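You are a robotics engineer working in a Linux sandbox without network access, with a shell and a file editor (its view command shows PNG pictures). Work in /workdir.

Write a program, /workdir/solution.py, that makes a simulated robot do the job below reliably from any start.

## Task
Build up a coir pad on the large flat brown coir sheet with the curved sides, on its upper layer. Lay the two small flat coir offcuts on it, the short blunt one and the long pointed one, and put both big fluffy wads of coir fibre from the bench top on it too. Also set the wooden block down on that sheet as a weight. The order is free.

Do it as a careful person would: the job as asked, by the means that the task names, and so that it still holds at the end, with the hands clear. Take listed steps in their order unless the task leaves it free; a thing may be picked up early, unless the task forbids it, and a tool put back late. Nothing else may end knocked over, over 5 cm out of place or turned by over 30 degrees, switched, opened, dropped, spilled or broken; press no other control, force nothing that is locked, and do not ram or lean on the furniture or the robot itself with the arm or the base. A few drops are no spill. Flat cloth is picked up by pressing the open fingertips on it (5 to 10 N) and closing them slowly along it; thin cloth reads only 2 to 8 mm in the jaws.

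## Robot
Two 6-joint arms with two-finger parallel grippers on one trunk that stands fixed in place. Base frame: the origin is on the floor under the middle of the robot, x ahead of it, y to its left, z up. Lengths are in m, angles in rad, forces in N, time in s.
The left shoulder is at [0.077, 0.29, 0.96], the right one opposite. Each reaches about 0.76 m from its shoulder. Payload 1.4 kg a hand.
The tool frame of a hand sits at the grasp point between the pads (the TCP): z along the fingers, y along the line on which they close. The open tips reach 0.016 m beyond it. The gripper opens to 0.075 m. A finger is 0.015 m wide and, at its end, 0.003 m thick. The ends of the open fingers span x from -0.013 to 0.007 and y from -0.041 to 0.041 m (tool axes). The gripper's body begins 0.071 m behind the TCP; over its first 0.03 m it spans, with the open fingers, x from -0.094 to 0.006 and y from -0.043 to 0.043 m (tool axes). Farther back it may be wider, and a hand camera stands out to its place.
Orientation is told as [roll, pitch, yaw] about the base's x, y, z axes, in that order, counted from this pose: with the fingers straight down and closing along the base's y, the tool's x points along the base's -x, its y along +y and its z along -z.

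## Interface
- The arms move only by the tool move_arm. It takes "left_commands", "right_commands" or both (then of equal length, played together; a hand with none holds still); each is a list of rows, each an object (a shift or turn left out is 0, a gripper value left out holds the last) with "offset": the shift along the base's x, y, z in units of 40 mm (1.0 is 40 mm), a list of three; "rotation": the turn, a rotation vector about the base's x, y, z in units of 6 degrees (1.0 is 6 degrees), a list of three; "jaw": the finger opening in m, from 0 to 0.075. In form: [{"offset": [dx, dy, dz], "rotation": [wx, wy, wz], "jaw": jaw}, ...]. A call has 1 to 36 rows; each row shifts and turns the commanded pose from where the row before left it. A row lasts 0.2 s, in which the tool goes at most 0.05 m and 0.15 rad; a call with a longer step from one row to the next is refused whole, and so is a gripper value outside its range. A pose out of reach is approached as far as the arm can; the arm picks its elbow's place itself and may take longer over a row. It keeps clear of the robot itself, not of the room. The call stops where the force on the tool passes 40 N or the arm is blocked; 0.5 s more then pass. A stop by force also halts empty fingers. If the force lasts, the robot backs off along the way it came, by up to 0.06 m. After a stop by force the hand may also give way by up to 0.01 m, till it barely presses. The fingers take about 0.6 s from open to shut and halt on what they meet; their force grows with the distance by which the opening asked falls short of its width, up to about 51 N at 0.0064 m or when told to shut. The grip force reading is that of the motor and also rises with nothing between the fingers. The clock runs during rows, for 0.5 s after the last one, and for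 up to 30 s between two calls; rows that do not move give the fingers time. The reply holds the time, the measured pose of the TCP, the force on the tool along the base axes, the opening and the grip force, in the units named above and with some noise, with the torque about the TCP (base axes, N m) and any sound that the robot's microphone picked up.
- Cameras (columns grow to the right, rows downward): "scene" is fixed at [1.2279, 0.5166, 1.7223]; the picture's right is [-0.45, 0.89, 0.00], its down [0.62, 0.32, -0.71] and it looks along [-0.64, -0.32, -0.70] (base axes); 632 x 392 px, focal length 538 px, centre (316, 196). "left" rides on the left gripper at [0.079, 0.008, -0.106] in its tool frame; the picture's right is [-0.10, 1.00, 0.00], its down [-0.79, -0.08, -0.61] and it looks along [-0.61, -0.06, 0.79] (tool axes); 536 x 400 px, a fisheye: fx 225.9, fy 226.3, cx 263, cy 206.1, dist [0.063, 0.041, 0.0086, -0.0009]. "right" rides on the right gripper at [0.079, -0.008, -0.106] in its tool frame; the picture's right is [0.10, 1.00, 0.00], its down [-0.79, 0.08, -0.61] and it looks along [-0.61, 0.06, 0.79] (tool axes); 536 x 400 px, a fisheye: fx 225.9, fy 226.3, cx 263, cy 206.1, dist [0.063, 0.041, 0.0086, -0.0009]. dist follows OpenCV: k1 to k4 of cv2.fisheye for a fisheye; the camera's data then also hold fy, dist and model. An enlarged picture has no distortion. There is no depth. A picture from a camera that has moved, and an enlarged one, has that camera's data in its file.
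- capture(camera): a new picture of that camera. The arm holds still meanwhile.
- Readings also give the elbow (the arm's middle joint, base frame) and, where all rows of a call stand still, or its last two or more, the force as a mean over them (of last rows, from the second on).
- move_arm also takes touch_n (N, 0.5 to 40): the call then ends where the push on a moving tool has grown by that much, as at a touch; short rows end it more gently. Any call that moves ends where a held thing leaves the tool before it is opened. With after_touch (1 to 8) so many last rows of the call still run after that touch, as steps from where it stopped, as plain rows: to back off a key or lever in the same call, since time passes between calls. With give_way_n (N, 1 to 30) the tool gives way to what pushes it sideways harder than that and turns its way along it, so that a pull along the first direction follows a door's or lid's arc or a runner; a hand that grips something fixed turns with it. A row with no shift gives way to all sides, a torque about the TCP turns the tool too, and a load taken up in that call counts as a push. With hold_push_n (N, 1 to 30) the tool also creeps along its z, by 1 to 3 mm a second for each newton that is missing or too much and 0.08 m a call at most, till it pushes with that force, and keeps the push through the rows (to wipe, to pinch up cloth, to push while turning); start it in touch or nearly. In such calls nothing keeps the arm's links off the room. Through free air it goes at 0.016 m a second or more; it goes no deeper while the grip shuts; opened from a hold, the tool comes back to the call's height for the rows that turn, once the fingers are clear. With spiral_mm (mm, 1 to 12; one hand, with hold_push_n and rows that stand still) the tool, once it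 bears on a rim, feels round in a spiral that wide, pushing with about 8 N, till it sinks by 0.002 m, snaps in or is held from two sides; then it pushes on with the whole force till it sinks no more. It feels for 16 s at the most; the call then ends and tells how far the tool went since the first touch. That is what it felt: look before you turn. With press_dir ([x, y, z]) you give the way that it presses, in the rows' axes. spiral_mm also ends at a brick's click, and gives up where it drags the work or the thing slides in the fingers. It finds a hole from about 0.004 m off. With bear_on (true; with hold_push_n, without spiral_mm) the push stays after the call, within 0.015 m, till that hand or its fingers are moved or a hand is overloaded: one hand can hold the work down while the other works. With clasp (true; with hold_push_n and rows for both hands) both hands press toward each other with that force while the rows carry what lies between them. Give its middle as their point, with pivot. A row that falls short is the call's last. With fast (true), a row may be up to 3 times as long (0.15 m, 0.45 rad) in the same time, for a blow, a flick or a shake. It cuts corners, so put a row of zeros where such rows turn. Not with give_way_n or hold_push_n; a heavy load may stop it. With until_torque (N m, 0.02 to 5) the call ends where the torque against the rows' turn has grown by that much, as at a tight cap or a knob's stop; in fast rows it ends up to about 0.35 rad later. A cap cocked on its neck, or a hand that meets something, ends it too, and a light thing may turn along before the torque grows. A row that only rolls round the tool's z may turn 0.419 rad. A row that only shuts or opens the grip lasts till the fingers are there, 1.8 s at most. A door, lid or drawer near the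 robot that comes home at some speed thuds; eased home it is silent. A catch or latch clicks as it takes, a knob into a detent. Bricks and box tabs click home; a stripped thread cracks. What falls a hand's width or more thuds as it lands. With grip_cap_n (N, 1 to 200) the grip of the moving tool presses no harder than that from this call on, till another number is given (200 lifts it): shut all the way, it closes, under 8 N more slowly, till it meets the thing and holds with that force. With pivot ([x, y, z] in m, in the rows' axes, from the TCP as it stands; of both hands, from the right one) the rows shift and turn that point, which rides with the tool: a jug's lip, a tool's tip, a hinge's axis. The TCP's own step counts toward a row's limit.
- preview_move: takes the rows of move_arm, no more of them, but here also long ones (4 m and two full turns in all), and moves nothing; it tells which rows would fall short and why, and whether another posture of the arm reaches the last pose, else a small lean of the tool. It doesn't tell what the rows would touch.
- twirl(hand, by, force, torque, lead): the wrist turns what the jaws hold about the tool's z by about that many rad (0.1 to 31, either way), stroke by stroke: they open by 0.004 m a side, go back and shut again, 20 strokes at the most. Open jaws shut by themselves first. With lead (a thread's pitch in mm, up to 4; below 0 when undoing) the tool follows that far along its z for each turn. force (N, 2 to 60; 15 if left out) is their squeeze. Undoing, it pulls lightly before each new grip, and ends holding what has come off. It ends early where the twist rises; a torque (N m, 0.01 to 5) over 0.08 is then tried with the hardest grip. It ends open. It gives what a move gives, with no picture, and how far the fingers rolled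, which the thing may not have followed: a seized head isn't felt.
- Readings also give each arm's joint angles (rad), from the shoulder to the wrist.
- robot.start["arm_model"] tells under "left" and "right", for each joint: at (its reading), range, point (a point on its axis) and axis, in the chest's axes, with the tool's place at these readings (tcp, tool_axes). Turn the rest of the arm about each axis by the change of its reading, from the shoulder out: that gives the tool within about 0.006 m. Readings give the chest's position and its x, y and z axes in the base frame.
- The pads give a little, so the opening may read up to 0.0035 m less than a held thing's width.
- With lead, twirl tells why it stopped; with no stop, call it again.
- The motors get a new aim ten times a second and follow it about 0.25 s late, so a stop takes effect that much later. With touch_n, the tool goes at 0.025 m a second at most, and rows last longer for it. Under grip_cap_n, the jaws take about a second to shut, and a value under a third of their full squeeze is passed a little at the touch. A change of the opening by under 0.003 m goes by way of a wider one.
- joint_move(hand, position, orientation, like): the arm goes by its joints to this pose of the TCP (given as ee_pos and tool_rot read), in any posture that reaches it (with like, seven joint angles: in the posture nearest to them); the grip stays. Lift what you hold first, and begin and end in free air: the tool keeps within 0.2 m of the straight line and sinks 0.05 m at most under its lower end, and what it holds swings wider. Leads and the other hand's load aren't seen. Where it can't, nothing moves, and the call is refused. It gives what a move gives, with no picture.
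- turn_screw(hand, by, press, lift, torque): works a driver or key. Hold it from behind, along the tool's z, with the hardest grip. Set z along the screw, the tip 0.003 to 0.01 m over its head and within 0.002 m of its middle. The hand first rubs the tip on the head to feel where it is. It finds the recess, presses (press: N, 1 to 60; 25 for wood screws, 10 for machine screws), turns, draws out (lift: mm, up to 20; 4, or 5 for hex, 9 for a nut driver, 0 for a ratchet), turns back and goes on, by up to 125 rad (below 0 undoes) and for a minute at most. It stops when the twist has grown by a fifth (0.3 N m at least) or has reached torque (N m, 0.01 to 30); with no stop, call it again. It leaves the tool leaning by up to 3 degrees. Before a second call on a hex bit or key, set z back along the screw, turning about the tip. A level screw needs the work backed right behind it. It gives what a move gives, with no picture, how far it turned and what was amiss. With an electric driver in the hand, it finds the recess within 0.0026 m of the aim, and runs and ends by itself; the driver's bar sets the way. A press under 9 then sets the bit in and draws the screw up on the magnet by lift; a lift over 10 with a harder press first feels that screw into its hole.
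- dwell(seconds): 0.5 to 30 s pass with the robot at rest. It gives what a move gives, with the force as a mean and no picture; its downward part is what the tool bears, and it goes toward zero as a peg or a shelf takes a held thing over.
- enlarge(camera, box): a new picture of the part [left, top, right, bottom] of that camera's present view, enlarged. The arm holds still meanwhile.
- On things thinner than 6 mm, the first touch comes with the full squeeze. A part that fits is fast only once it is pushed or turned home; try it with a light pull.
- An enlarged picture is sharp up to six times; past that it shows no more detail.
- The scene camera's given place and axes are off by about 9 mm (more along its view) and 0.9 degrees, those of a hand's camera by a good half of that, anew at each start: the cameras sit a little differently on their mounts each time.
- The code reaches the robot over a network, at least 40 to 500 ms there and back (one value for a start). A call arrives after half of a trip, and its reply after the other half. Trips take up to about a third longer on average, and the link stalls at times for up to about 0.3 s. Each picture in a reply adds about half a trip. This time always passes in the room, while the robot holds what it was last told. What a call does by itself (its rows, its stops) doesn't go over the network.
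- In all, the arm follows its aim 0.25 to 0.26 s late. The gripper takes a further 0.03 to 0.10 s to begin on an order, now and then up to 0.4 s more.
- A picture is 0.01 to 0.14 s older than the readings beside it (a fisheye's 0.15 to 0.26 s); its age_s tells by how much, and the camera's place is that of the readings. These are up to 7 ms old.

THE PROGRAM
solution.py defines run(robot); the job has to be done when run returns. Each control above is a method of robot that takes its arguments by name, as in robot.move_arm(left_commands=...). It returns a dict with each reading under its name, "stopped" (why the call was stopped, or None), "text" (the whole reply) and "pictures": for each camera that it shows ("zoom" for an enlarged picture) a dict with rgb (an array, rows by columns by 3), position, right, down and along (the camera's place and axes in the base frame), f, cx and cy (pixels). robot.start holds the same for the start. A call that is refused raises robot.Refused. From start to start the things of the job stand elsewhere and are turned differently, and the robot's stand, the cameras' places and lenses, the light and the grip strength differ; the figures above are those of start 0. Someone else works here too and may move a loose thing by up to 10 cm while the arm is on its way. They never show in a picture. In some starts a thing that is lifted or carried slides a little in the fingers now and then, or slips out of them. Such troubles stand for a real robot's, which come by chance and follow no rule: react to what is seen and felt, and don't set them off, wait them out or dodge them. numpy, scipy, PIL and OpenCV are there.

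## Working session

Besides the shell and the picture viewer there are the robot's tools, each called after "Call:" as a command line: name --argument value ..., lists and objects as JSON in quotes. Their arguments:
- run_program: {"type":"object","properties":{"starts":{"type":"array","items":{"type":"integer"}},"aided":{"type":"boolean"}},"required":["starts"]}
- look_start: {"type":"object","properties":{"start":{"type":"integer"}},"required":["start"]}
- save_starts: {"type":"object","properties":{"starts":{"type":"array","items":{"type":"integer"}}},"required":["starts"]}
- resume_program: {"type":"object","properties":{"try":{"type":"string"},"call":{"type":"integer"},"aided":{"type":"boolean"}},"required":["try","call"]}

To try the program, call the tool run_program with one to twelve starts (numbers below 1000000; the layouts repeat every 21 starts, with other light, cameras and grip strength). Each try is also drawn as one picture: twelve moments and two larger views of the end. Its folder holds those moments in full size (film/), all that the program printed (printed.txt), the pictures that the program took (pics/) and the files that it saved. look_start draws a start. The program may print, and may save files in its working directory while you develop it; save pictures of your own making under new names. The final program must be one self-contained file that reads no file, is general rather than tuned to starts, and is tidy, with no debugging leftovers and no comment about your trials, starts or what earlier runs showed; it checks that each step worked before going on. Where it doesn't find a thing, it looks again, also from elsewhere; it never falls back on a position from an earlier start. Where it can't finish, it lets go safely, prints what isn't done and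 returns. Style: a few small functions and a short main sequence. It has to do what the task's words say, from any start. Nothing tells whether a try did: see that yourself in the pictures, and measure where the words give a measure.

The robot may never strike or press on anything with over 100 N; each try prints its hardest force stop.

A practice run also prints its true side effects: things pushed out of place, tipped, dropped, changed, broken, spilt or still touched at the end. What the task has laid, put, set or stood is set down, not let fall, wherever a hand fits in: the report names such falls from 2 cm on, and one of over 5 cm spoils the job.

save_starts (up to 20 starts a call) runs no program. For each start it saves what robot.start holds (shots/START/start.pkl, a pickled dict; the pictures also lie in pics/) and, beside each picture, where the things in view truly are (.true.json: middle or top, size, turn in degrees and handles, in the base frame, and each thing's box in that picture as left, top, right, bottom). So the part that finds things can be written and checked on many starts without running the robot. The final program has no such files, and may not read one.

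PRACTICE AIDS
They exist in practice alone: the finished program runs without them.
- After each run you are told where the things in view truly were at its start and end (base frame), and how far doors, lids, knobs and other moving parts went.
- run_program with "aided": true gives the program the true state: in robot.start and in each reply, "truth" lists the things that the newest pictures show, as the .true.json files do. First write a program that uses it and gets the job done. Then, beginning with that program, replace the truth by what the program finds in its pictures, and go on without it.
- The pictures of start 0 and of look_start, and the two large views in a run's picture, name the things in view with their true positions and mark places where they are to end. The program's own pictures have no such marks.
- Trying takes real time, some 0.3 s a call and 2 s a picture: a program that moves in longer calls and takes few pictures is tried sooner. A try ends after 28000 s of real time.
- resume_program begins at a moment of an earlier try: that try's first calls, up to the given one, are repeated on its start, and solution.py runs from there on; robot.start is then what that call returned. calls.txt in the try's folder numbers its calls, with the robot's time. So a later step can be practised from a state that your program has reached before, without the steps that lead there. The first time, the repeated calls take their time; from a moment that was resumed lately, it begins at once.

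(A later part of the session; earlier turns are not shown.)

View /tmp/v/end063.png

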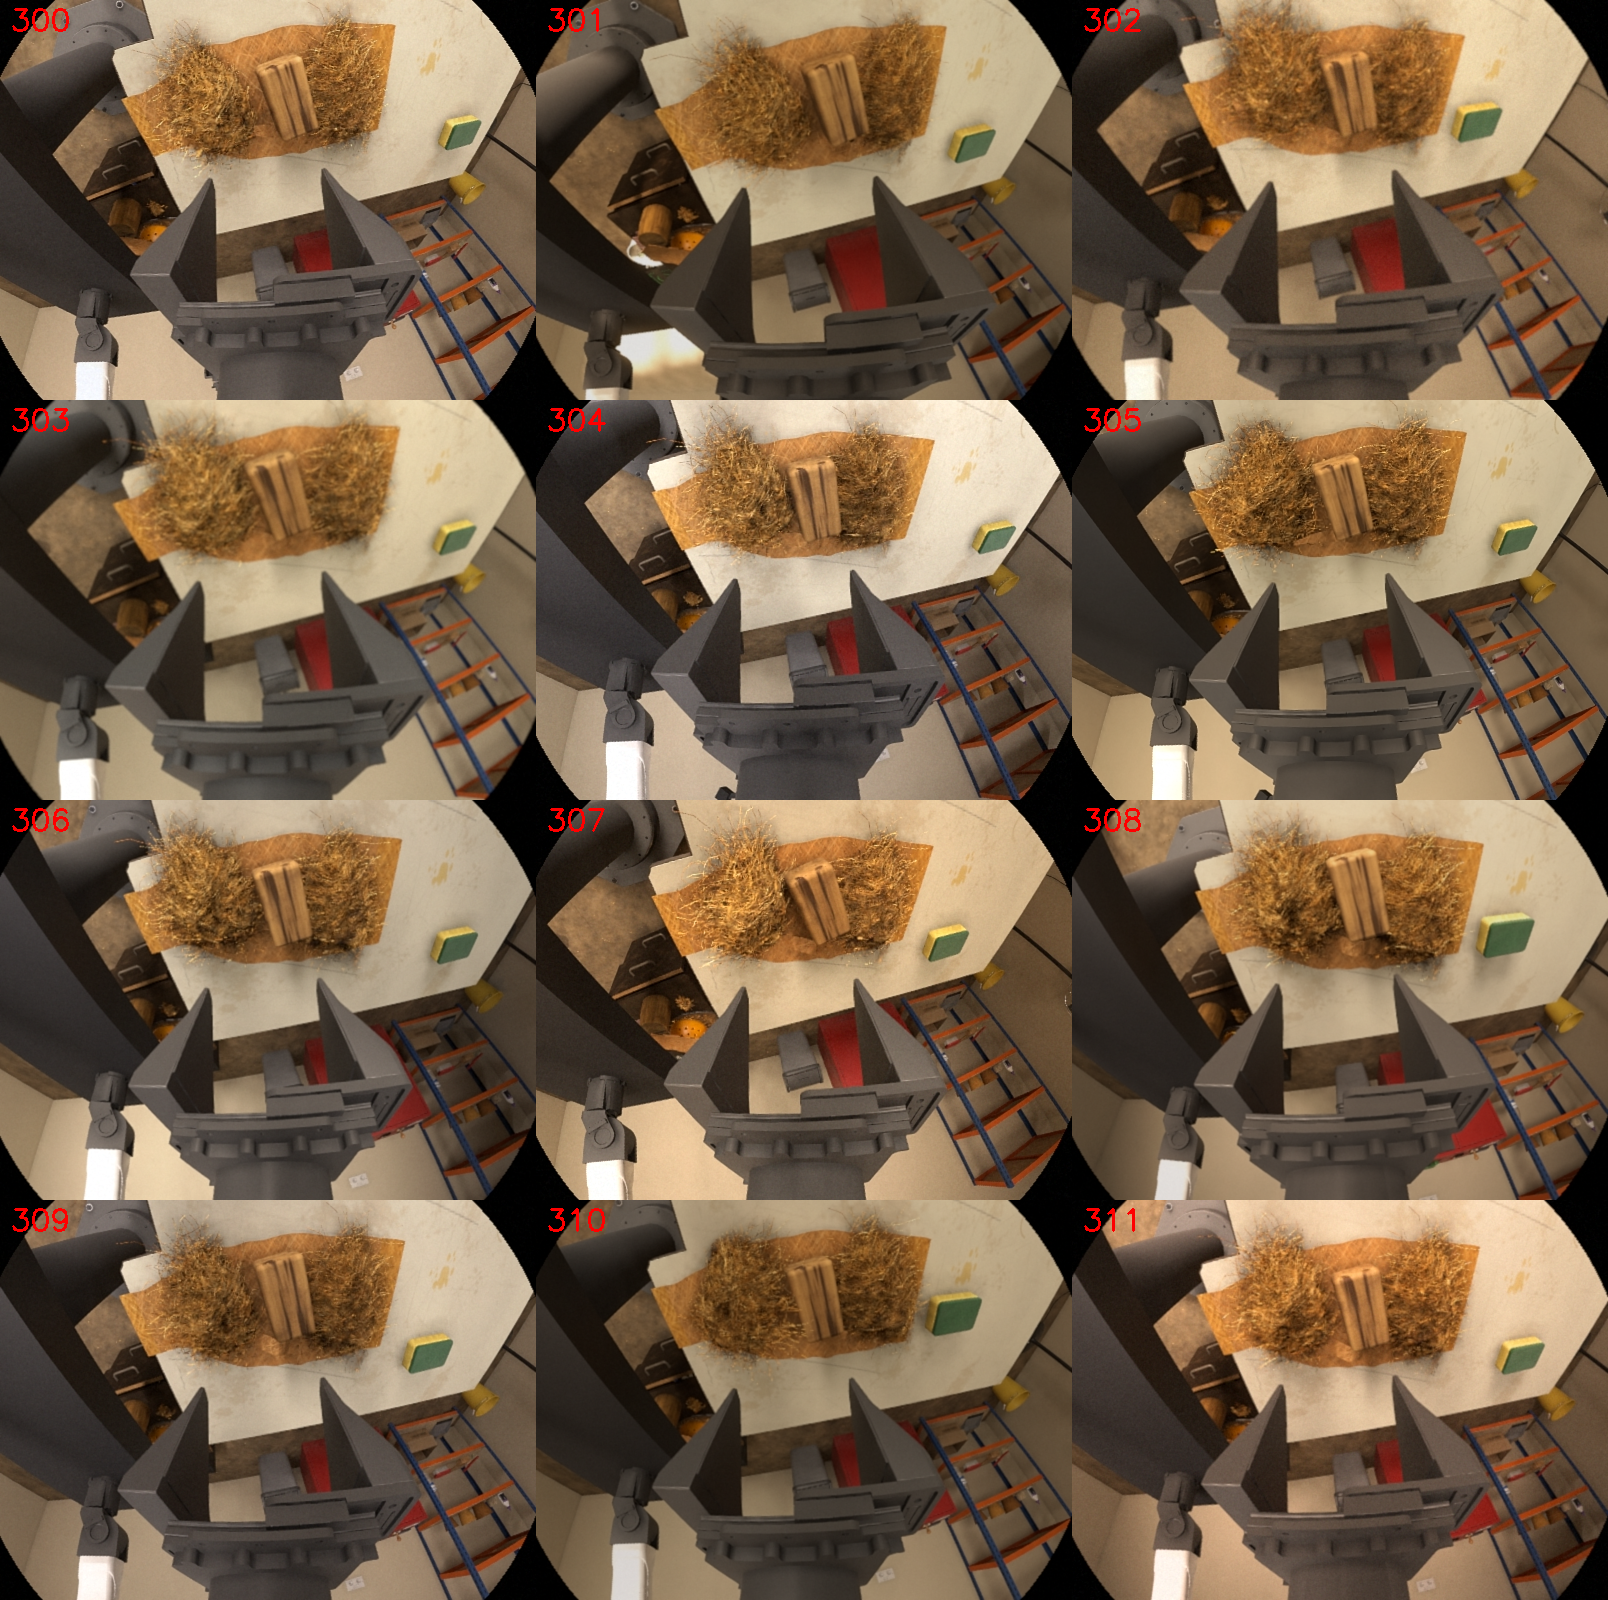

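View /tmp/v/retry063.png

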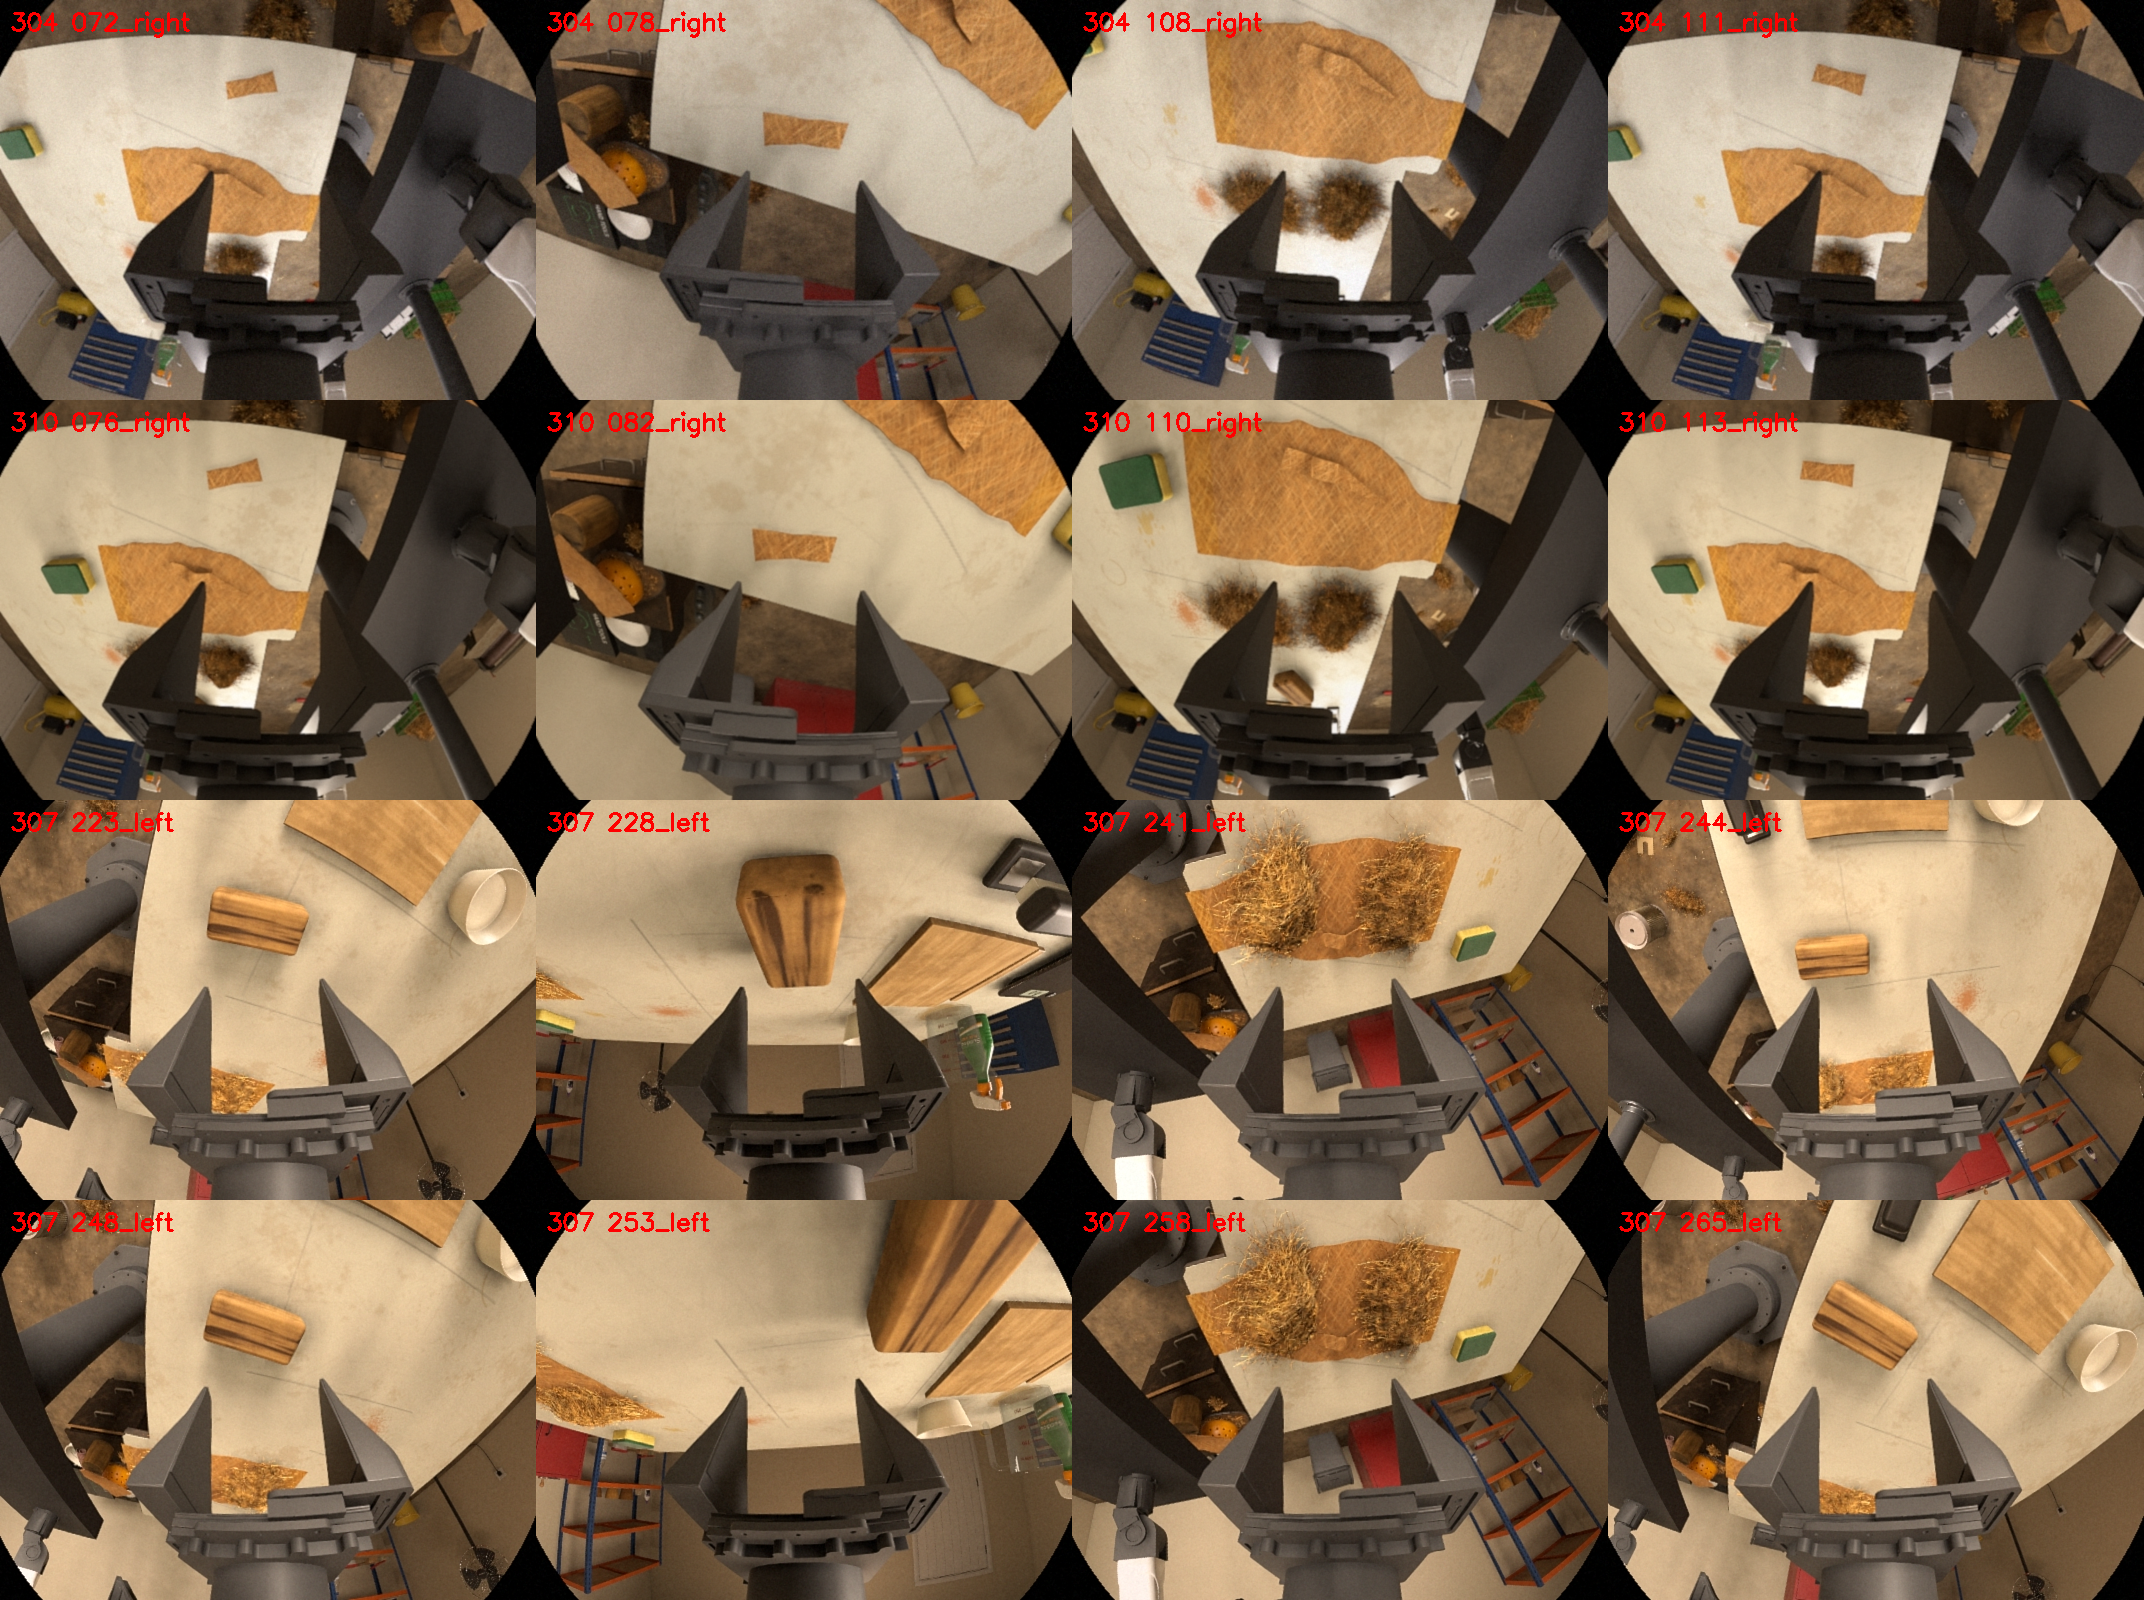

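View /workdir/runs/063_start307/film.png

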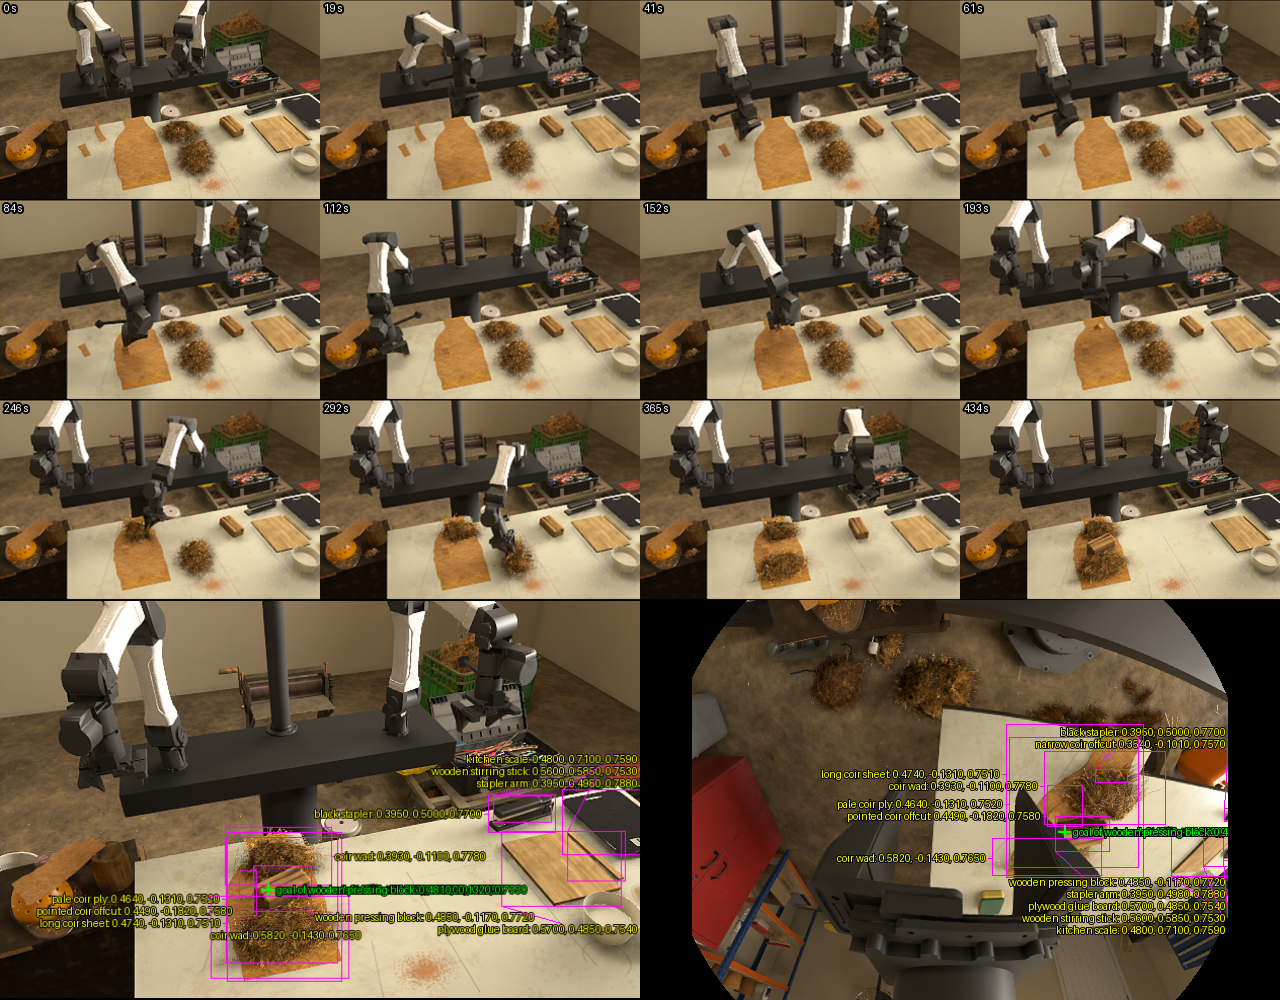

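Call:
run_program --starts '[312,313,314,315,316,317,318,319,320,321,322,323]'

```text
start 312: the program ran to its end; ended at 365 s after 216 calls; force stops 0; side effects: none; picture: runs/064_start312/film.png
truly, at the start (base frame, m): narrow coir offcut middle [0.43, -0.25, 0.751], its own corners [[0.388, -0.246, 0.751], [0.4, -0.277, 0.751], [0.468, -0.253, 0.751], [0.464, -0.226, 0.751]], 100% lying open; pale coir ply middle [0.465, -0.029, 0.752], its own corners [[0.296, 0.035, 0.752], [0.299, -0.064, 0.752], [0.632, -0.126, 0.752], [0.637, 0.057, 0.752]], 100% lying open; pointed coir offcut middle [0.317, -0.182, 0.751], its own corners [[0.239, -0.184, 0.751], [0.239, -0.19, 0.751], [0.397, -0.183, 0.751], [0.392, -0.154, 0.751]], 100% lying open; coir wad middle [0.433, 0.163, 0.77]; coir wad middle [0.601, 0.182, 0.763]; wooden pressing block middle [0.449, 0.395, 0.77], turned -57.0 degrees; long coir sheet middle [0.475, -0.029, 0.751], its own corners [[0.276, 0.036, 0.751], [0.278, -0.064, 0.751], [0.672, -0.126, 0.751], [0.679, 0.054, 0.751]], 100% lying open
truly, at the end (base frame, m): narrow coir offcut middle [0.351, -0.019, 0.757], its own corners [[0.336, -0.055, 0.755], [0.369, -0.052, 0.755], [0.364, 0.014, 0.755], [0.337, 0.017, 0.755]], 100% lying open; pale coir ply middle [0.465, -0.03, 0.752], its own corners [[0.295, 0.03, 0.752], [0.3, -0.069, 0.752], [0.635, -0.123, 0.752], [0.636, 0.06, 0.752]], 100% lying open; pointed coir offcut middle [0.456, -0.076, 0.755], its own corners [[0.383, -0.052, 0.753], [0.381, -0.057, 0.754], [0.528, -0.104, 0.76], [0.533, -0.075, 0.76]], 100% lying open; coir wad middle [0.401, -0.009, 0.773]; coir wad middle [0.602, -0.024, 0.765]; wooden pressing block middle [0.502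, -0.021, 0.773], turned -79.0 degrees; stapler arm middle [0.395, 0.598, 0.788], turned to -0.0 degrees (shut 0.0, open 5.0); black stapler middle [0.395, 0.6, 0.77], turned -82.0 degrees; plywood glue board middle [0.57, 0.585, 0.754], turned -90.0 degrees
truly, parts that move: stapler arm turns from 0 (shut) to 5 (open) degrees: -0 at the start, -0 to -0 on the way, -0 at the end

start 313: the program ran to its end; ended at 476 s after 258 calls; force stops 0; side effects: none; picture: runs/064_start313/film.png
truly, at the start (base frame, m): narrow coir offcut middle [0.48, -0.3, 0.751], its own corners [[0.438, -0.295, 0.751], [0.45, -0.327, 0.751], [0.518, -0.303, 0.751], [0.514, -0.276, 0.751]], 100% lying open; pale coir ply middle [0.515, -0.079, 0.752], its own corners [[0.346, -0.015, 0.752], [0.349, -0.114, 0.752], [0.682, -0.176, 0.752], [0.687, 0.007, 0.752]], 100% lying open; pointed coir offcut middle [0.367, -0.232, 0.751], its own corners [[0.289, -0.234, 0.751], [0.289, -0.24, 0.751], [0.447, -0.233, 0.751], [0.442, -0.204, 0.751]], 100% lying open; coir wad middle [0.483, 0.113, 0.77]; coir wad middle [0.651, 0.132, 0.763]; wooden pressing block middle [0.558, 0.373, 0.77], turned 89.0 degrees; long coir sheet middle [0.525, -0.079, 0.751], its own corners [[0.326, -0.014, 0.751], [0.328, -0.114, 0.751], [0.722, -0.176, 0.751], [0.729, 0.004, 0.751]], 100% lying open
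truly, at the end (base frame, m): narrow coir offcut middle [0.402, -0.101, 0.758], its own corners [[0.412, -0.062, 0.753], [0.381, -0.071, 0.761], [0.39, -0.134, 0.753], [0.417, -0.137, 0.753]], 100% lying open; pale coir ply middle [0.501, -0.095, 0.752], its own corners [[0.33, -0.037, 0.752], [0.336, -0.136, 0.752], [0.671, -0.187, 0.752], [0.671, -0.003, 0.752]], 100% lying open; pointed coir offcut middle [0.498, -0.158, 0.759], its own corners [[0.424, -0.151, 0.758], [0.423, -0.156, 0.758], [0.57, -0.171, 0.755], [0.569, -0.141, 0.756]], 100% lying open; coir wad middle [0.435, -0.093, 0.778]; coir wad middle [0.614, -0.102, 0.765]; wooden pressing block middle [0.526, -0.089, 0.772], turned 101.0 degrees; stapler arm middle [0.445, 0.548, 0.788], turned to -0.0 degrees (shut 0.0, open 5.0); black stapler middle [0.445, 0.55, 0.77], turned -82.0 degrees; plywood glue board middle [0.62, 0.535, 0.754], turned -90.0 degrees
truly, parts that move: stapler arm turns from 0 (shut) to 5 (open) degrees: -0 at the start, -0 to -0 on the way, -0 at the end

start 314: the program ran to its end; ended at 362 s after 216 calls; force stops 0; side effects: none; picture: runs/064_start314/film.png
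truly, at the start (base frame, m): narrow coir offcut middle [0.38, -0.3, 0.751], its own corners [[0.338, -0.296, 0.751], [0.35, -0.327, 0.751], [0.418, -0.303, 0.751], [0.414, -0.276, 0.751]], 100% lying open; pale coir ply middle [0.415, -0.079, 0.752], its own corners [[0.246, -0.015, 0.752], [0.249, -0.114, 0.752], [0.582, -0.176, 0.752], [0.587, 0.007, 0.752]], 100% lying open; pointed coir offcut middle [0.267, -0.232, 0.751], its own corners [[0.189, -0.234, 0.751], [0.189, -0.24, 0.751], [0.347, -0.233, 0.751], [0.342, -0.204, 0.751]], 100% lying open; coir wad middle [0.383, 0.113, 0.77]; coir wad middle [0.551, 0.132, 0.763]; wooden pressing block middle [0.382, 0.316, 0.77], turned -8.0 degrees; long coir sheet middle [0.425, -0.079, 0.751], its own corners [[0.226, -0.014, 0.751], [0.228, -0.114, 0.751], [0.622, -0.176, 0.751], [0.629, 0.004, 0.751]], 100% lying open; stapler arm middle [0.345, 0.548, 0.788], turned to -0.0 degrees (shut 0.0, open 5.0); black stapler middle [0.345, 0.55, 0.77], turned -82.0 degrees; plywood glue board middle [0.52, 0.535, 0.754], turned -90.0 degrees
truly, at the end (base frame, m): narrow coir offcut middle [0.29, -0.072, 0.757], its own corners [[0.278, -0.109, 0.754], [0.311, -0.103, 0.755], [0.3, -0.037, 0.756], [0.272, -0.037, 0.756]], 100% lying open; pale coir ply middle [0.413, -0.083, 0.752], its own corners [[0.243, -0.023, 0.752], [0.247, -0.122, 0.752], [0.582, -0.177, 0.752], [0.583, 0.007, 0.752]], 100% lying open; pointed coir offcut middle [0.413, -0.13, 0.757], its own corners [[0.342, -0.103, 0.753], [0.339, -0.108, 0.754], [0.48, -0.162, 0.767], [0.488, -0.133, 0.767]], 100% lying open; coir wad middle [0.339, -0.054, 0.772]; coir wad middle [0.532, -0.094, 0.765]; wooden pressing block middle [0.436,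 -0.07, 0.773], turned -78.0 degrees; stapler arm middle [0.345, 0.548, 0.788], turned to -0.0 degrees (shut 0.0, open 5.0); black stapler middle [0.345, 0.55, 0.77], turned -82.0 degrees; plywood glue board middle [0.52, 0.535, 0.754], turned -90.0 degrees; wooden stirring stick middle [0.51, 0.635, 0.753], turned 2.0 degrees; long coir sheet middle [0.423, -0.083, 0.751], its own corners [[0.223, -0.023, 0.751], [0.226, -0.123, 0.751], [0.622, -0.176, 0.751], [0.624, 0.005, 0.751]], 100% lying open; kitchen scale middle [0.43, 0.76, 0.759], turned 90.0 degrees
truly, parts that move: stapler arm turns from 0 (shut) to 5 (open) degrees: -0 at the start, -0 to -0 on the way, -0 at the end

start 315: the program ran to its end; ended at 395 s after 225 calls; force stops 0; side effects: none; picture: runs/064_start315/film.png
truly, at the start (base frame, m): narrow coir offcut middle [0.48, -0.25, 0.751], its own corners [[0.438, -0.246, 0.751], [0.45, -0.277, 0.751], [0.518, -0.253, 0.751], [0.514, -0.226, 0.751]], 100% lying open; pale coir ply middle [0.515, -0.029, 0.752], its own corners [[0.346, 0.035, 0.752], [0.349, -0.064, 0.752], [0.682, -0.126, 0.752], [0.687, 0.057, 0.752]], 100% lying open; pointed coir offcut middle [0.367, -0.182, 0.751], its own corners [[0.289, -0.184, 0.751], [0.289, -0.19, 0.751], [0.447, -0.183, 0.751], [0.442, -0.154, 0.751]], 100% lying open; coir wad middle [0.483, 0.163, 0.77]; coir wad middle [0.651, 0.182, 0.763]; wooden pressing block middle [0.641, 0.409, 0.77], turned -167.0 degrees; long coir sheet middle [0.525, -0.029, 0.751], its own corners [[0.326, 0.036, 0.751], [0.328, -0.064, 0.751], [0.722, -0.126, 0.751], [0.729, 0.054, 0.751]], 100% lying open
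truly, at the end (base frame, m): narrow coir offcut middle [0.391, -0.061, 0.76], its own corners [[0.381, -0.099, 0.753], [0.413, -0.091, 0.753], [0.4, -0.028, 0.76], [0.373, -0.029, 0.753]], 100% lying open; pale coir ply middle [0.514, -0.056, 0.752], its own corners [[0.338, -0.014, 0.752], [0.353, -0.111, 0.752], [0.691, -0.132, 0.752], [0.674, 0.051, 0.752]], 100% lying open; pointed coir offcut middle [0.526, -0.108, 0.757], its own corners [[0.453, -0.097, 0.753], [0.452, -0.102, 0.753], [0.597, -0.125, 0.755], [0.599, -0.096, 0.757]], 100% lying open; coir wad middle [0.442, -0.025, 0.772]; coir wad middle [0.641, -0.046, 0.765]; wooden pressing block middle [0.54, -0.037, 0.772], turned 110.0 degrees; stapler arm middle [0.445, 0.598, 0.788], turned to -0.0 degrees (shut 0.0, open 5.0); black stapler middle [0.445, 0.6, 0.77], turned -82.0 degrees; plywood glue board middle [0.62, 0.585, 0.754], turned -90.0 degrees
truly, parts that move: stapler arm turns from 0 (shut) to 5 (open) degrees: -0 at the start, -0 to -0 on the way, -0 at the end

start 316: the program ran to its end; ended at 337 s after 219 calls; force stops 0; side effects: none; picture: runs/064_start316/film.png
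truly, at the start (base frame, m): narrow coir offcut middle [0.43, -0.3, 0.751], its own corners [[0.388, -0.296, 0.751], [0.4, -0.327, 0.751], [0.468, -0.303, 0.751], [0.464, -0.276, 0.751]], 100% lying open; pale coir ply middle [0.465, -0.079, 0.752], its own corners [[0.296, -0.015, 0.752], [0.299, -0.114, 0.752], [0.632, -0.176, 0.752], [0.637, 0.007, 0.752]], 100% lying open; pointed coir offcut middle [0.317, -0.232, 0.751], its own corners [[0.239, -0.234, 0.751], [0.239, -0.24, 0.751], [0.397, -0.233, 0.751], [0.392, -0.204, 0.751]], 100% lying open; coir wad middle [0.433, 0.113, 0.77]; coir wad middle [0.601, 0.132, 0.763]; wooden pressing block middle [0.53, 0.337, 0.77], turned 116.0 degrees; long coir sheet middle [0.475, -0.079, 0.751], its own corners [[0.276, -0.014, 0.751], [0.278, -0.114, 0.751], [0.672, -0.176, 0.751], [0.679, 0.004, 0.751]], 100% lying open; stapler arm middle [0.395, 0.548, 0.788], turned to -0.0 degrees (shut 0.0, open 5.0); black stapler middle [0.395, 0.55, 0.77], turned -82.0 degrees
truly, at the end (base frame, m): narrow coir offcut middle [0.347, -0.083, 0.757], its own corners [[0.339, -0.122, 0.756], [0.371, -0.113, 0.755], [0.354, -0.047, 0.753], [0.328, -0.049, 0.76]], 100% lying open; pale coir ply middle [0.466, -0.09, 0.752], its own corners [[0.294, -0.037, 0.752], [0.303, -0.136, 0.752], [0.639, -0.177, 0.752], [0.633, 0.007, 0.752]], 100% lying open; pointed coir offcut middle [0.465, -0.144, 0.757], its own corners [[0.395, -0.119, 0.754], [0.392, -0.124, 0.754], [0.533, -0.172, 0.755], [0.539, -0.142, 0.753]], 100% lying open; coir wad middle [0.395, -0.077, 0.773]; coir wad middle [0.591, -0.09, 0.765]; wooden pressing block middle [0.495, -0.077, 0.772], turned 103.0 degrees; stapler arm middle [0.395, 0.548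, 0.788], turned to -0.0 degrees (shut 0.0, open 5.0); black stapler middle [0.395, 0.55, 0.77], turned -82.0 degrees; plywood glue board middle [0.57, 0.535, 0.754], turned -90.0 degrees; wooden stirring stick middle [0.56, 0.635, 0.753], turned 2.0 degrees; long coir sheet middle [0.477, -0.09, 0.751], its own corners [[0.274, -0.038, 0.751], [0.282, -0.138, 0.751], [0.679, -0.175, 0.751], [0.675, 0.006, 0.751]], 100% lying open
truly, parts that move: stapler arm turns from 0 (shut) to 5 (open) degrees: -0 at the start, -0 to -0 on the way, -0 at the end

start 317: the program ran to its end; ended at 407 s after 213 calls; force stops 0; side effects: none; picture: runs/064_start317/film.png
truly, at the start (base frame, m): narrow coir offcut middle [0.38, -0.25, 0.751], its own corners [[0.338, -0.245, 0.751], [0.35, -0.277, 0.751], [0.418, -0.253, 0.751], [0.414, -0.226, 0.751]], 100% lying open; pale coir ply middle [0.415, -0.029, 0.752], its own corners [[0.246, 0.035, 0.752], [0.249, -0.064, 0.752], [0.582, -0.126, 0.752], [0.587, 0.057, 0.752]], 100% lying open; pointed coir offcut middle [0.267, -0.182, 0.751], its own corners [[0.189, -0.184, 0.751], [0.189, -0.19, 0.751], [0.347, -0.183, 0.751], [0.342, -0.154, 0.751]], 100% lying open; coir wad middle [0.383, 0.163, 0.77]; coir wad middle [0.551, 0.182, 0.763]; wooden pressing block middle [0.453, 0.349, 0.77], turned 103.0 degrees; long coir sheet middle [0.425, -0.029, 0.751], its own corners [[0.226, 0.036, 0.751], [0.228, -0.064, 0.751], [0.622, -0.126, 0.751], [0.629, 0.054, 0.751]], 100% lying open
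truly, at the end (base frame, m): narrow coir offcut middle [0.297, -0.021, 0.757], its own corners [[0.283, -0.059, 0.755], [0.316, -0.054, 0.755], [0.309, 0.012, 0.755], [0.281, 0.014, 0.756]], 100% lying open; pale coir ply middle [0.414, -0.034, 0.752], its own corners [[0.243, 0.024, 0.752], [0.249, -0.075, 0.752], [0.584, -0.125, 0.752], [0.583, 0.059, 0.752]], 100% lying open; pointed coir offcut middle [0.403, -0.083, 0.758], its own corners [[0.331, -0.061, 0.758], [0.328, -0.066, 0.758], [0.473, -0.108, 0.755], [0.477, -0.078, 0.756]], 100% lying open; coir wad middle [0.345, -0.009, 0.774]; coir wad middle [0.534, -0.043, 0.765]; wooden pressing block middle [0.44, -0.016, 0.772], turned 102.0 degrees; stapler arm middle [0.345, 0.598, 0.788], turned to -0.0 degrees (shut 0.0, open 5.0); black stapler middle [0.345, 0.6, 0.77], turned -82.0 degrees; plywood glue board middle [0.52, 0.585, 0.754], turned -90.0 degrees; wooden stirring stick middle [0.51, 0.685, 0.753], turned 2.0 degrees
truly, parts that move: stapler arm turns from 0 (shut) to 5 (open) degrees: -0 at the start, -0 to -0 on the way, -0 at the end

start 318: the program ran to its end; ended at 357 s after 223 calls; force stops 0; side effects: none; picture: runs/064_start318/film.png
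truly, at the start (base frame, m): narrow coir offcut middle [0.43, -0.3, 0.751], its own corners [[0.388, -0.296, 0.751], [0.4, -0.327, 0.751], [0.468, -0.303, 0.751], [0.464, -0.276, 0.751]], 100% lying open; pale coir ply middle [0.465, -0.079, 0.752], its own corners [[0.296, -0.015, 0.752], [0.299, -0.114, 0.752], [0.632, -0.176, 0.752], [0.637, 0.007, 0.752]], 100% lying open; pointed coir offcut middle [0.317, -0.232, 0.751], its own corners [[0.239, -0.234, 0.751], [0.239, -0.24, 0.751], [0.397, -0.233, 0.751], [0.392, -0.204, 0.751]], 100% lying open; coir wad middle [0.433, 0.113, 0.77]; coir wad middle [0.601, 0.132, 0.763]; wooden pressing block middle [0.632, 0.28, 0.77], turned 106.0 degrees; long coir sheet middle [0.475, -0.079, 0.751], its own corners [[0.276, -0.014, 0.751], [0.278, -0.114, 0.751], [0.672, -0.176, 0.751], [0.679, 0.004, 0.751]], 100% lying open
truly, at the end (base frame, m): narrow coir offcut middle [0.347, -0.061, 0.757], its own corners [[0.332, -0.098, 0.755], [0.365, -0.095, 0.755], [0.359, -0.028, 0.754], [0.332, -0.026, 0.755]], 100% lying open; pale coir ply middle [0.459, -0.082, 0.752], its own corners [[0.288, -0.024, 0.752], [0.294, -0.123, 0.752], [0.628, -0.175, 0.752], [0.629, 0.009, 0.752]], 100% lying open; pointed coir offcut middle [0.442, -0.128, 0.756], its own corners [[0.371, -0.101, 0.753], [0.368, -0.105, 0.754], [0.512, -0.159, 0.757], [0.52, -0.13, 0.754]], 100% lying open; coir wad middle [0.398, -0.061, 0.773]; coir wad middle [0.592, -0.085, 0.765]; wooden pressing block middle [0.495, -0.075, 0.773], turned 110.0 degrees; stapler arm middle [0.395, 0.548, 0.788], turned to -0.0 degrees (shut 0.0, open 5.0); black stapler middle [0.395, 0.55, 0.77], turned -82.0 degrees; plywood glue board middle [0.57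, 0.535, 0.754], turned -90.0 degrees; long coir sheet middle [0.469, -0.082, 0.751], its own corners [[0.268, -0.024, 0.751], [0.273, -0.124, 0.751], [0.668, -0.174, 0.751], [0.67, 0.007, 0.751]], 100% lying open; wooden stirring stick middle [0.56, 0.635, 0.753], turned 2.0 degrees
truly, parts that move: stapler arm turns from 0 (shut) to 5 (open) degrees: -0 at the start, -0 to -0 on the way, -0 at the end

start 319: the program ran to its end; ended at 373 s after 212 calls; force stops 0; side effects: none; picture: runs/064_start319/film.png
truly, at the start (base frame, m): narrow coir offcut middle [0.38, -0.25, 0.751], its own corners [[0.338, -0.246, 0.751], [0.35, -0.277, 0.751], [0.418, -0.253, 0.751], [0.414, -0.226, 0.751]], 100% lying open; pale coir ply middle [0.415, -0.029, 0.752], its own corners [[0.246, 0.035, 0.752], [0.249, -0.064, 0.752], [0.582, -0.126, 0.752], [0.587, 0.057, 0.752]], 100% lying open; pointed coir offcut middle [0.267, -0.182, 0.751], its own corners [[0.189, -0.184, 0.751], [0.189, -0.19, 0.751], [0.347, -0.183, 0.751], [0.342, -0.154, 0.751]], 100% lying open; coir wad middle [0.383, 0.163, 0.77]; coir wad middle [0.551, 0.182, 0.763]; wooden pressing block middle [0.405, 0.329, 0.77], turned -95.0 degrees; long coir sheet middle [0.425, -0.029, 0.751], its own corners [[0.226, 0.036, 0.751], [0.228, -0.064, 0.751], [0.622, -0.126, 0.751], [0.629, 0.054, 0.751]], 100% lying open
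truly, at the end (base frame, m): narrow coir offcut middle [0.339, -0.037, 0.755], its own corners [[0.356, -0.074, 0.753], [0.377, -0.048, 0.753], [0.319, -0.006, 0.753], [0.303, -0.027, 0.754]], 100% lying open; pale coir ply middle [0.415, -0.032, 0.752], its own corners [[0.246, 0.03, 0.752], [0.25, -0.069, 0.752], [0.584, -0.127, 0.752], [0.586, 0.057, 0.752]], 100% lying open; pointed coir offcut middle [0.412, -0.082, 0.758], its own corners [[0.34, -0.062, 0.758], [0.337, -0.067, 0.758], [0.482, -0.106, 0.754], [0.486, -0.076, 0.754]], 100% lying open; coir wad middle [0.324, -0.01, 0.78]; coir wad middle [0.54, -0.035, 0.765]; wooden pressing block middle [0.436, -0.013, 0.772], turned 101.0 degrees; stapler arm middle [0.345, 0.598, 0.788], turned to -0.0 degrees (shut 0.0, open 5.0); black stapler middle [0.345, 0.6, 0.77], turned -82.0 degrees; plywood glue board middle [0.52, 0.585, 0.754], turned -90.0 degrees; wooden stirring stick middle [0.51, 0.685, 0.753], turned 2.0 degrees
truly, parts that move: stapler arm turns from 0 (shut) to 5 (open) degrees: -0 at the start, -0 to -0 on the way, -0 at the end

start 320: the program ran to its end; ended at 317 s after 210 calls; force stops 0; side effects: none; picture: runs/064_start320/film.png
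truly, at the start (base frame, m): narrow coir offcut middle [0.38, -0.3, 0.751], its own corners [[0.338, -0.296, 0.751], [0.35, -0.327, 0.751], [0.418, -0.303, 0.751], [0.414, -0.276, 0.751]], 100% lying open; pale coir ply middle [0.415, -0.079, 0.752], its own corners [[0.246, -0.015, 0.752], [0.249, -0.114, 0.752], [0.582, -0.176, 0.752], [0.587, 0.007, 0.752]], 100% lying open; pointed coir offcut middle [0.267, -0.232, 0.751], its own corners [[0.189, -0.234, 0.751], [0.189, -0.24, 0.751], [0.347, -0.233, 0.751], [0.342, -0.204, 0.751]], 100% lying open; coir wad middle [0.383, 0.113, 0.77]; coir wad middle [0.551, 0.132, 0.763]; wooden pressing block middle [0.346, 0.391, 0.77], turned 0.0 degrees; long coir sheet middle [0.425, -0.079, 0.751], its own corners [[0.226, -0.014, 0.751], [0.228, -0.114, 0.751], [0.622, -0.176, 0.751], [0.629, 0.004, 0.751]], 100% lying open; stapler arm middle [0.345, 0.548, 0.788], turned to -0.0 degrees (shut 0.0, open 5.0); black stapler middle [0.345, 0.55, 0.77], turned -82.0 degrees; plywood glue board middle [0.52, 0.535, 0.754], turned -90.0 degrees
truly, at the end (base frame, m): narrow coir offcut middle [0.31, -0.085, 0.757], its own corners [[0.296, -0.122, 0.756], [0.33, -0.117, 0.755], [0.32, -0.05, 0.754], [0.293, -0.05, 0.756]], 100% lying open; pale coir ply middle [0.415, -0.09, 0.752], its own corners [[0.243, -0.037, 0.752], [0.252, -0.135, 0.752], [0.588, -0.176, 0.752], [0.582, 0.008, 0.752]], 100% lying open; pointed coir offcut middle [0.419, -0.146, 0.758], its own corners [[0.345, -0.138, 0.759], [0.343, -0.143, 0.76], [0.492, -0.158, 0.754], [0.491, -0.128, 0.753]], 100% lying open; coir wad middle [0.349, -0.081, 0.777]; coir wad middle [0.535, -0.095, 0.765]; wooden pressing block middle [0.437, -0.076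, 0.772], turned -77.0 degrees; stapler arm middle [0.345, 0.548, 0.788], turned to -0.0 degrees (shut 0.0, open 5.0); black stapler middle [0.345, 0.55, 0.77], turned -82.0 degrees; plywood glue board middle [0.52, 0.535, 0.754], turned -90.0 degrees; wooden stirring stick middle [0.51, 0.635, 0.753], turned 2.0 degrees; long coir sheet middle [0.426, -0.089, 0.751], its own corners [[0.223, -0.037, 0.751], [0.231, -0.137, 0.751], [0.628, -0.173, 0.751], [0.623, 0.007, 0.751]], 100% lying open; kitchen scale middle [0.43, 0.76, 0.759], turned 90.0 degrees
truly, parts that move: stapler arm turns from 0 (shut) to 5 (open) degrees: -0 at the start, -0 to -0 on the way, -0 at the end

start 321: the program ran to its end; ended at 419 s after 224 calls; force stops 0; side effects: none; picture: runs/064_start321/film.png
truly, at the start (base frame, m): narrow coir offcut middle [0.43, -0.25, 0.751], its own corners [[0.388, -0.246, 0.751], [0.4, -0.277, 0.751], [0.468, -0.253, 0.751], [0.464, -0.226, 0.751]], 100% lying open; pale coir ply middle [0.465, -0.029, 0.752], its own corners [[0.296, 0.035, 0.752], [0.299, -0.064, 0.752], [0.632, -0.126, 0.752], [0.637, 0.057, 0.752]], 100% lying open; pointed coir offcut middle [0.317, -0.182, 0.751], its own corners [[0.239, -0.184, 0.751], [0.239, -0.19, 0.751], [0.397, -0.183, 0.751], [0.392, -0.154, 0.751]], 100% lying open; coir wad middle [0.433, 0.163, 0.77]; coir wad middle [0.601, 0.182, 0.763]; wooden pressing block middle [0.633, 0.322, 0.77], turned -40.0 degrees; long coir sheet middle [0.475, -0.029, 0.751], its own corners [[0.276, 0.036, 0.751], [0.278, -0.064, 0.751], [0.672, -0.126, 0.751], [0.679, 0.054, 0.751]], 100% lying open; stapler arm middle [0.395, 0.598, 0.788], turned to -0.0 degrees (shut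 0.0, open 5.0)
truly, at the end (base frame, m): narrow coir offcut middle [0.351, -0.044, 0.76], its own corners [[0.342, -0.082, 0.753], [0.374, -0.073, 0.753], [0.359, -0.013, 0.755], [0.332, -0.014, 0.753]], 100% lying open; pale coir ply middle [0.467, -0.041, 0.752], its own corners [[0.295, 0.013, 0.752], [0.303, -0.085, 0.752], [0.638, -0.13, 0.752], [0.634, 0.054, 0.752]], 100% lying open; pointed coir offcut middle [0.457, -0.1, 0.758], its own corners [[0.388, -0.074, 0.753], [0.385, -0.078, 0.753], [0.522, -0.132, 0.754], [0.53, -0.103, 0.753]], 100% lying open; coir wad middle [0.406, -0.031, 0.772]; coir wad middle [0.594, -0.044, 0.765]; wooden pressing block middle [0.5, -0.035, 0.772], turned -76.0 degrees; stapler arm middle [0.395, 0.598, 0.788], turned to -0.0 degrees (shut 0.0, open 5.0); black stapler middle [0.395, 0.6, 0.77], turned -82.0 degrees; plywood glue board middle [0.57, 0.585, 0.754], turned -90.0 degrees
truly, parts that move: stapler arm turns from 0 (shut) to 5 (open) degrees: -0 at the start, -0 to -0 on the way, -0 at the end

start 322: the program ran to its end; ended at 396 s after 222 calls; force stops 0; side effects: none; picture: runs/064_start322/film.png
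truly, at the start (base frame, m): narrow coir offcut middle [0.48, -0.25, 0.751], its own corners [[0.438, -0.245, 0.751], [0.45, -0.277, 0.751], [0.518, -0.253, 0.751], [0.514, -0.226, 0.751]], 100% lying open; pale coir ply middle [0.515, -0.029, 0.752], its own corners [[0.346, 0.035, 0.752], [0.349, -0.064, 0.752], [0.682, -0.126, 0.752], [0.687, 0.057, 0.752]], 100% lying open; pointed coir offcut middle [0.367, -0.182, 0.751], its own corners [[0.289, -0.184, 0.751], [0.289, -0.19, 0.751], [0.447, -0.183, 0.751], [0.442, -0.154, 0.751]], 100% lying open; coir wad middle [0.483, 0.163, 0.77]; coir wad middle [0.651, 0.182, 0.763]; wooden pressing block middle [0.669, 0.301, 0.77], turned 47.0 degrees; long coir sheet middle [0.525, -0.029, 0.751], its own corners [[0.326, 0.036, 0.751], [0.328, -0.064, 0.751], [0.722, -0.126, 0.751], [0.729, 0.054, 0.751]], 100% lying open; stapler arm middle [0.445, 0.598, 0.788], turned to -0.0 degrees (shut 0.0, open 5.0)
truly, at the end (base frame, m): narrow coir offcut middle [0.395, -0.036, 0.757], its own corners [[0.38, -0.072, 0.755], [0.413, -0.069, 0.755], [0.408, -0.002, 0.755], [0.381, 0.0, 0.755]], 100% lying open; pale coir ply middle [0.517, -0.042, 0.752], its own corners [[0.345, 0.012, 0.752], [0.353, -0.087, 0.752], [0.689, -0.129, 0.752], [0.684, 0.055, 0.752]], 100% lying open; pointed coir offcut middle [0.521, -0.084, 0.758], its own corners [[0.455, -0.052, 0.753], [0.452, -0.056, 0.754], [0.584, -0.115, 0.753], [0.59, -0.085, 0.753]], 100% lying open; coir wad middle [0.444, -0.017, 0.773]; coir wad middle [0.638, -0.043, 0.765]; wooden pressing block middle [0.536, -0.017, 0.773], turned -80.0 degrees; stapler arm middle [0.445, 0.598, 0.788], turned to -0.0 degrees (shut 0.0, open 5.0); black stapler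 middle [0.445, 0.6, 0.77], turned -82.0 degrees; plywood glue board middle [0.62, 0.585, 0.754], turned -90.0 degrees
truly, parts that move: stapler arm turns from 0 (shut) to 5 (open) degrees: -0 at the start, -0 to -0 on the way, -0 at the end

start 323: the program ran to its end; ended at 372 s after 247 calls; force stops 0; side effects: none; picture: runs/064_start323/film.png
truly, at the start (base frame, m): narrow coir offcut middle [0.43, -0.3, 0.751], its own corners [[0.388, -0.296, 0.751], [0.4, -0.327, 0.751], [0.468, -0.303, 0.751], [0.464, -0.276, 0.751]], 100% lying open; pale coir ply middle [0.465, -0.079, 0.752], its own corners [[0.296, -0.015, 0.752], [0.299, -0.114, 0.752], [0.632, -0.176, 0.752], [0.637, 0.007, 0.752]], 100% lying open; pointed coir offcut middle [0.317, -0.232, 0.751], its own corners [[0.239, -0.234, 0.751], [0.239, -0.24, 0.751], [0.397, -0.233, 0.751], [0.392, -0.204, 0.751]], 100% lying open; coir wad middle [0.433, 0.113, 0.77]; coir wad middle [0.601, 0.132, 0.763]; wooden pressing block middle [0.456, 0.347, 0.77], turned 159.0 degrees; long coir sheet middle [0.475, -0.079, 0.751], its own corners [[0.276, -0.014, 0.751], [0.278, -0.114, 0.751], [0.672, -0.176, 0.751], [0.679, 0.004, 0.751]], 100% lying open
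truly, at the end (base frame, m): narrow coir offcut middle [0.381, -0.107, 0.757], its own corners [[0.394, -0.068, 0.753], [0.361, -0.074, 0.758], [0.369, -0.142, 0.754], [0.396, -0.145, 0.755]], 100% lying open; pale coir ply middle [0.465, -0.084, 0.752], its own corners [[0.294, -0.027, 0.752], [0.301, -0.126, 0.752], [0.636, -0.176, 0.752], [0.634, 0.008, 0.752]], 100% lying open; pointed coir offcut middle [0.464, -0.143, 0.757], its own corners [[0.391, -0.132, 0.753], [0.389, -0.137, 0.753], [0.537, -0.159, 0.757], [0.536, -0.129, 0.755]], 100% lying open; coir wad middle [0.405, -0.085, 0.777]; coir wad middle [0.586, -0.084, 0.765]; wooden pressing block middle [0.494, -0.069, 0.772], turned 103.0 degrees; stapler arm middle [0.395, 0.548, 0.788], turned to -0.0 degrees (shut 0.0, open 5.0); black stapler middle [0.395, 0.55, 0.77], turned -82.0 degrees; plywood glue board middle [0.57, 0.535, 0.754], turned -90.0 degrees; wooden stirring stick middle [0.56, 0.635, 0.753], turned 2.0 degrees; long coir sheet middle [0.475, -0.084, 0.751], its own corners [[0.274, -0.027, 0.751], [0.279, -0.127, 0.751], [0.676, -0.174, 0.751], [0.676, 0.006, 0.751]], 100% lying open
truly, parts that move: stapler arm turns from 0 (shut) to 5 (open) degrees: -0 at the start, -0 to -0 on the way, -0 at the end
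```

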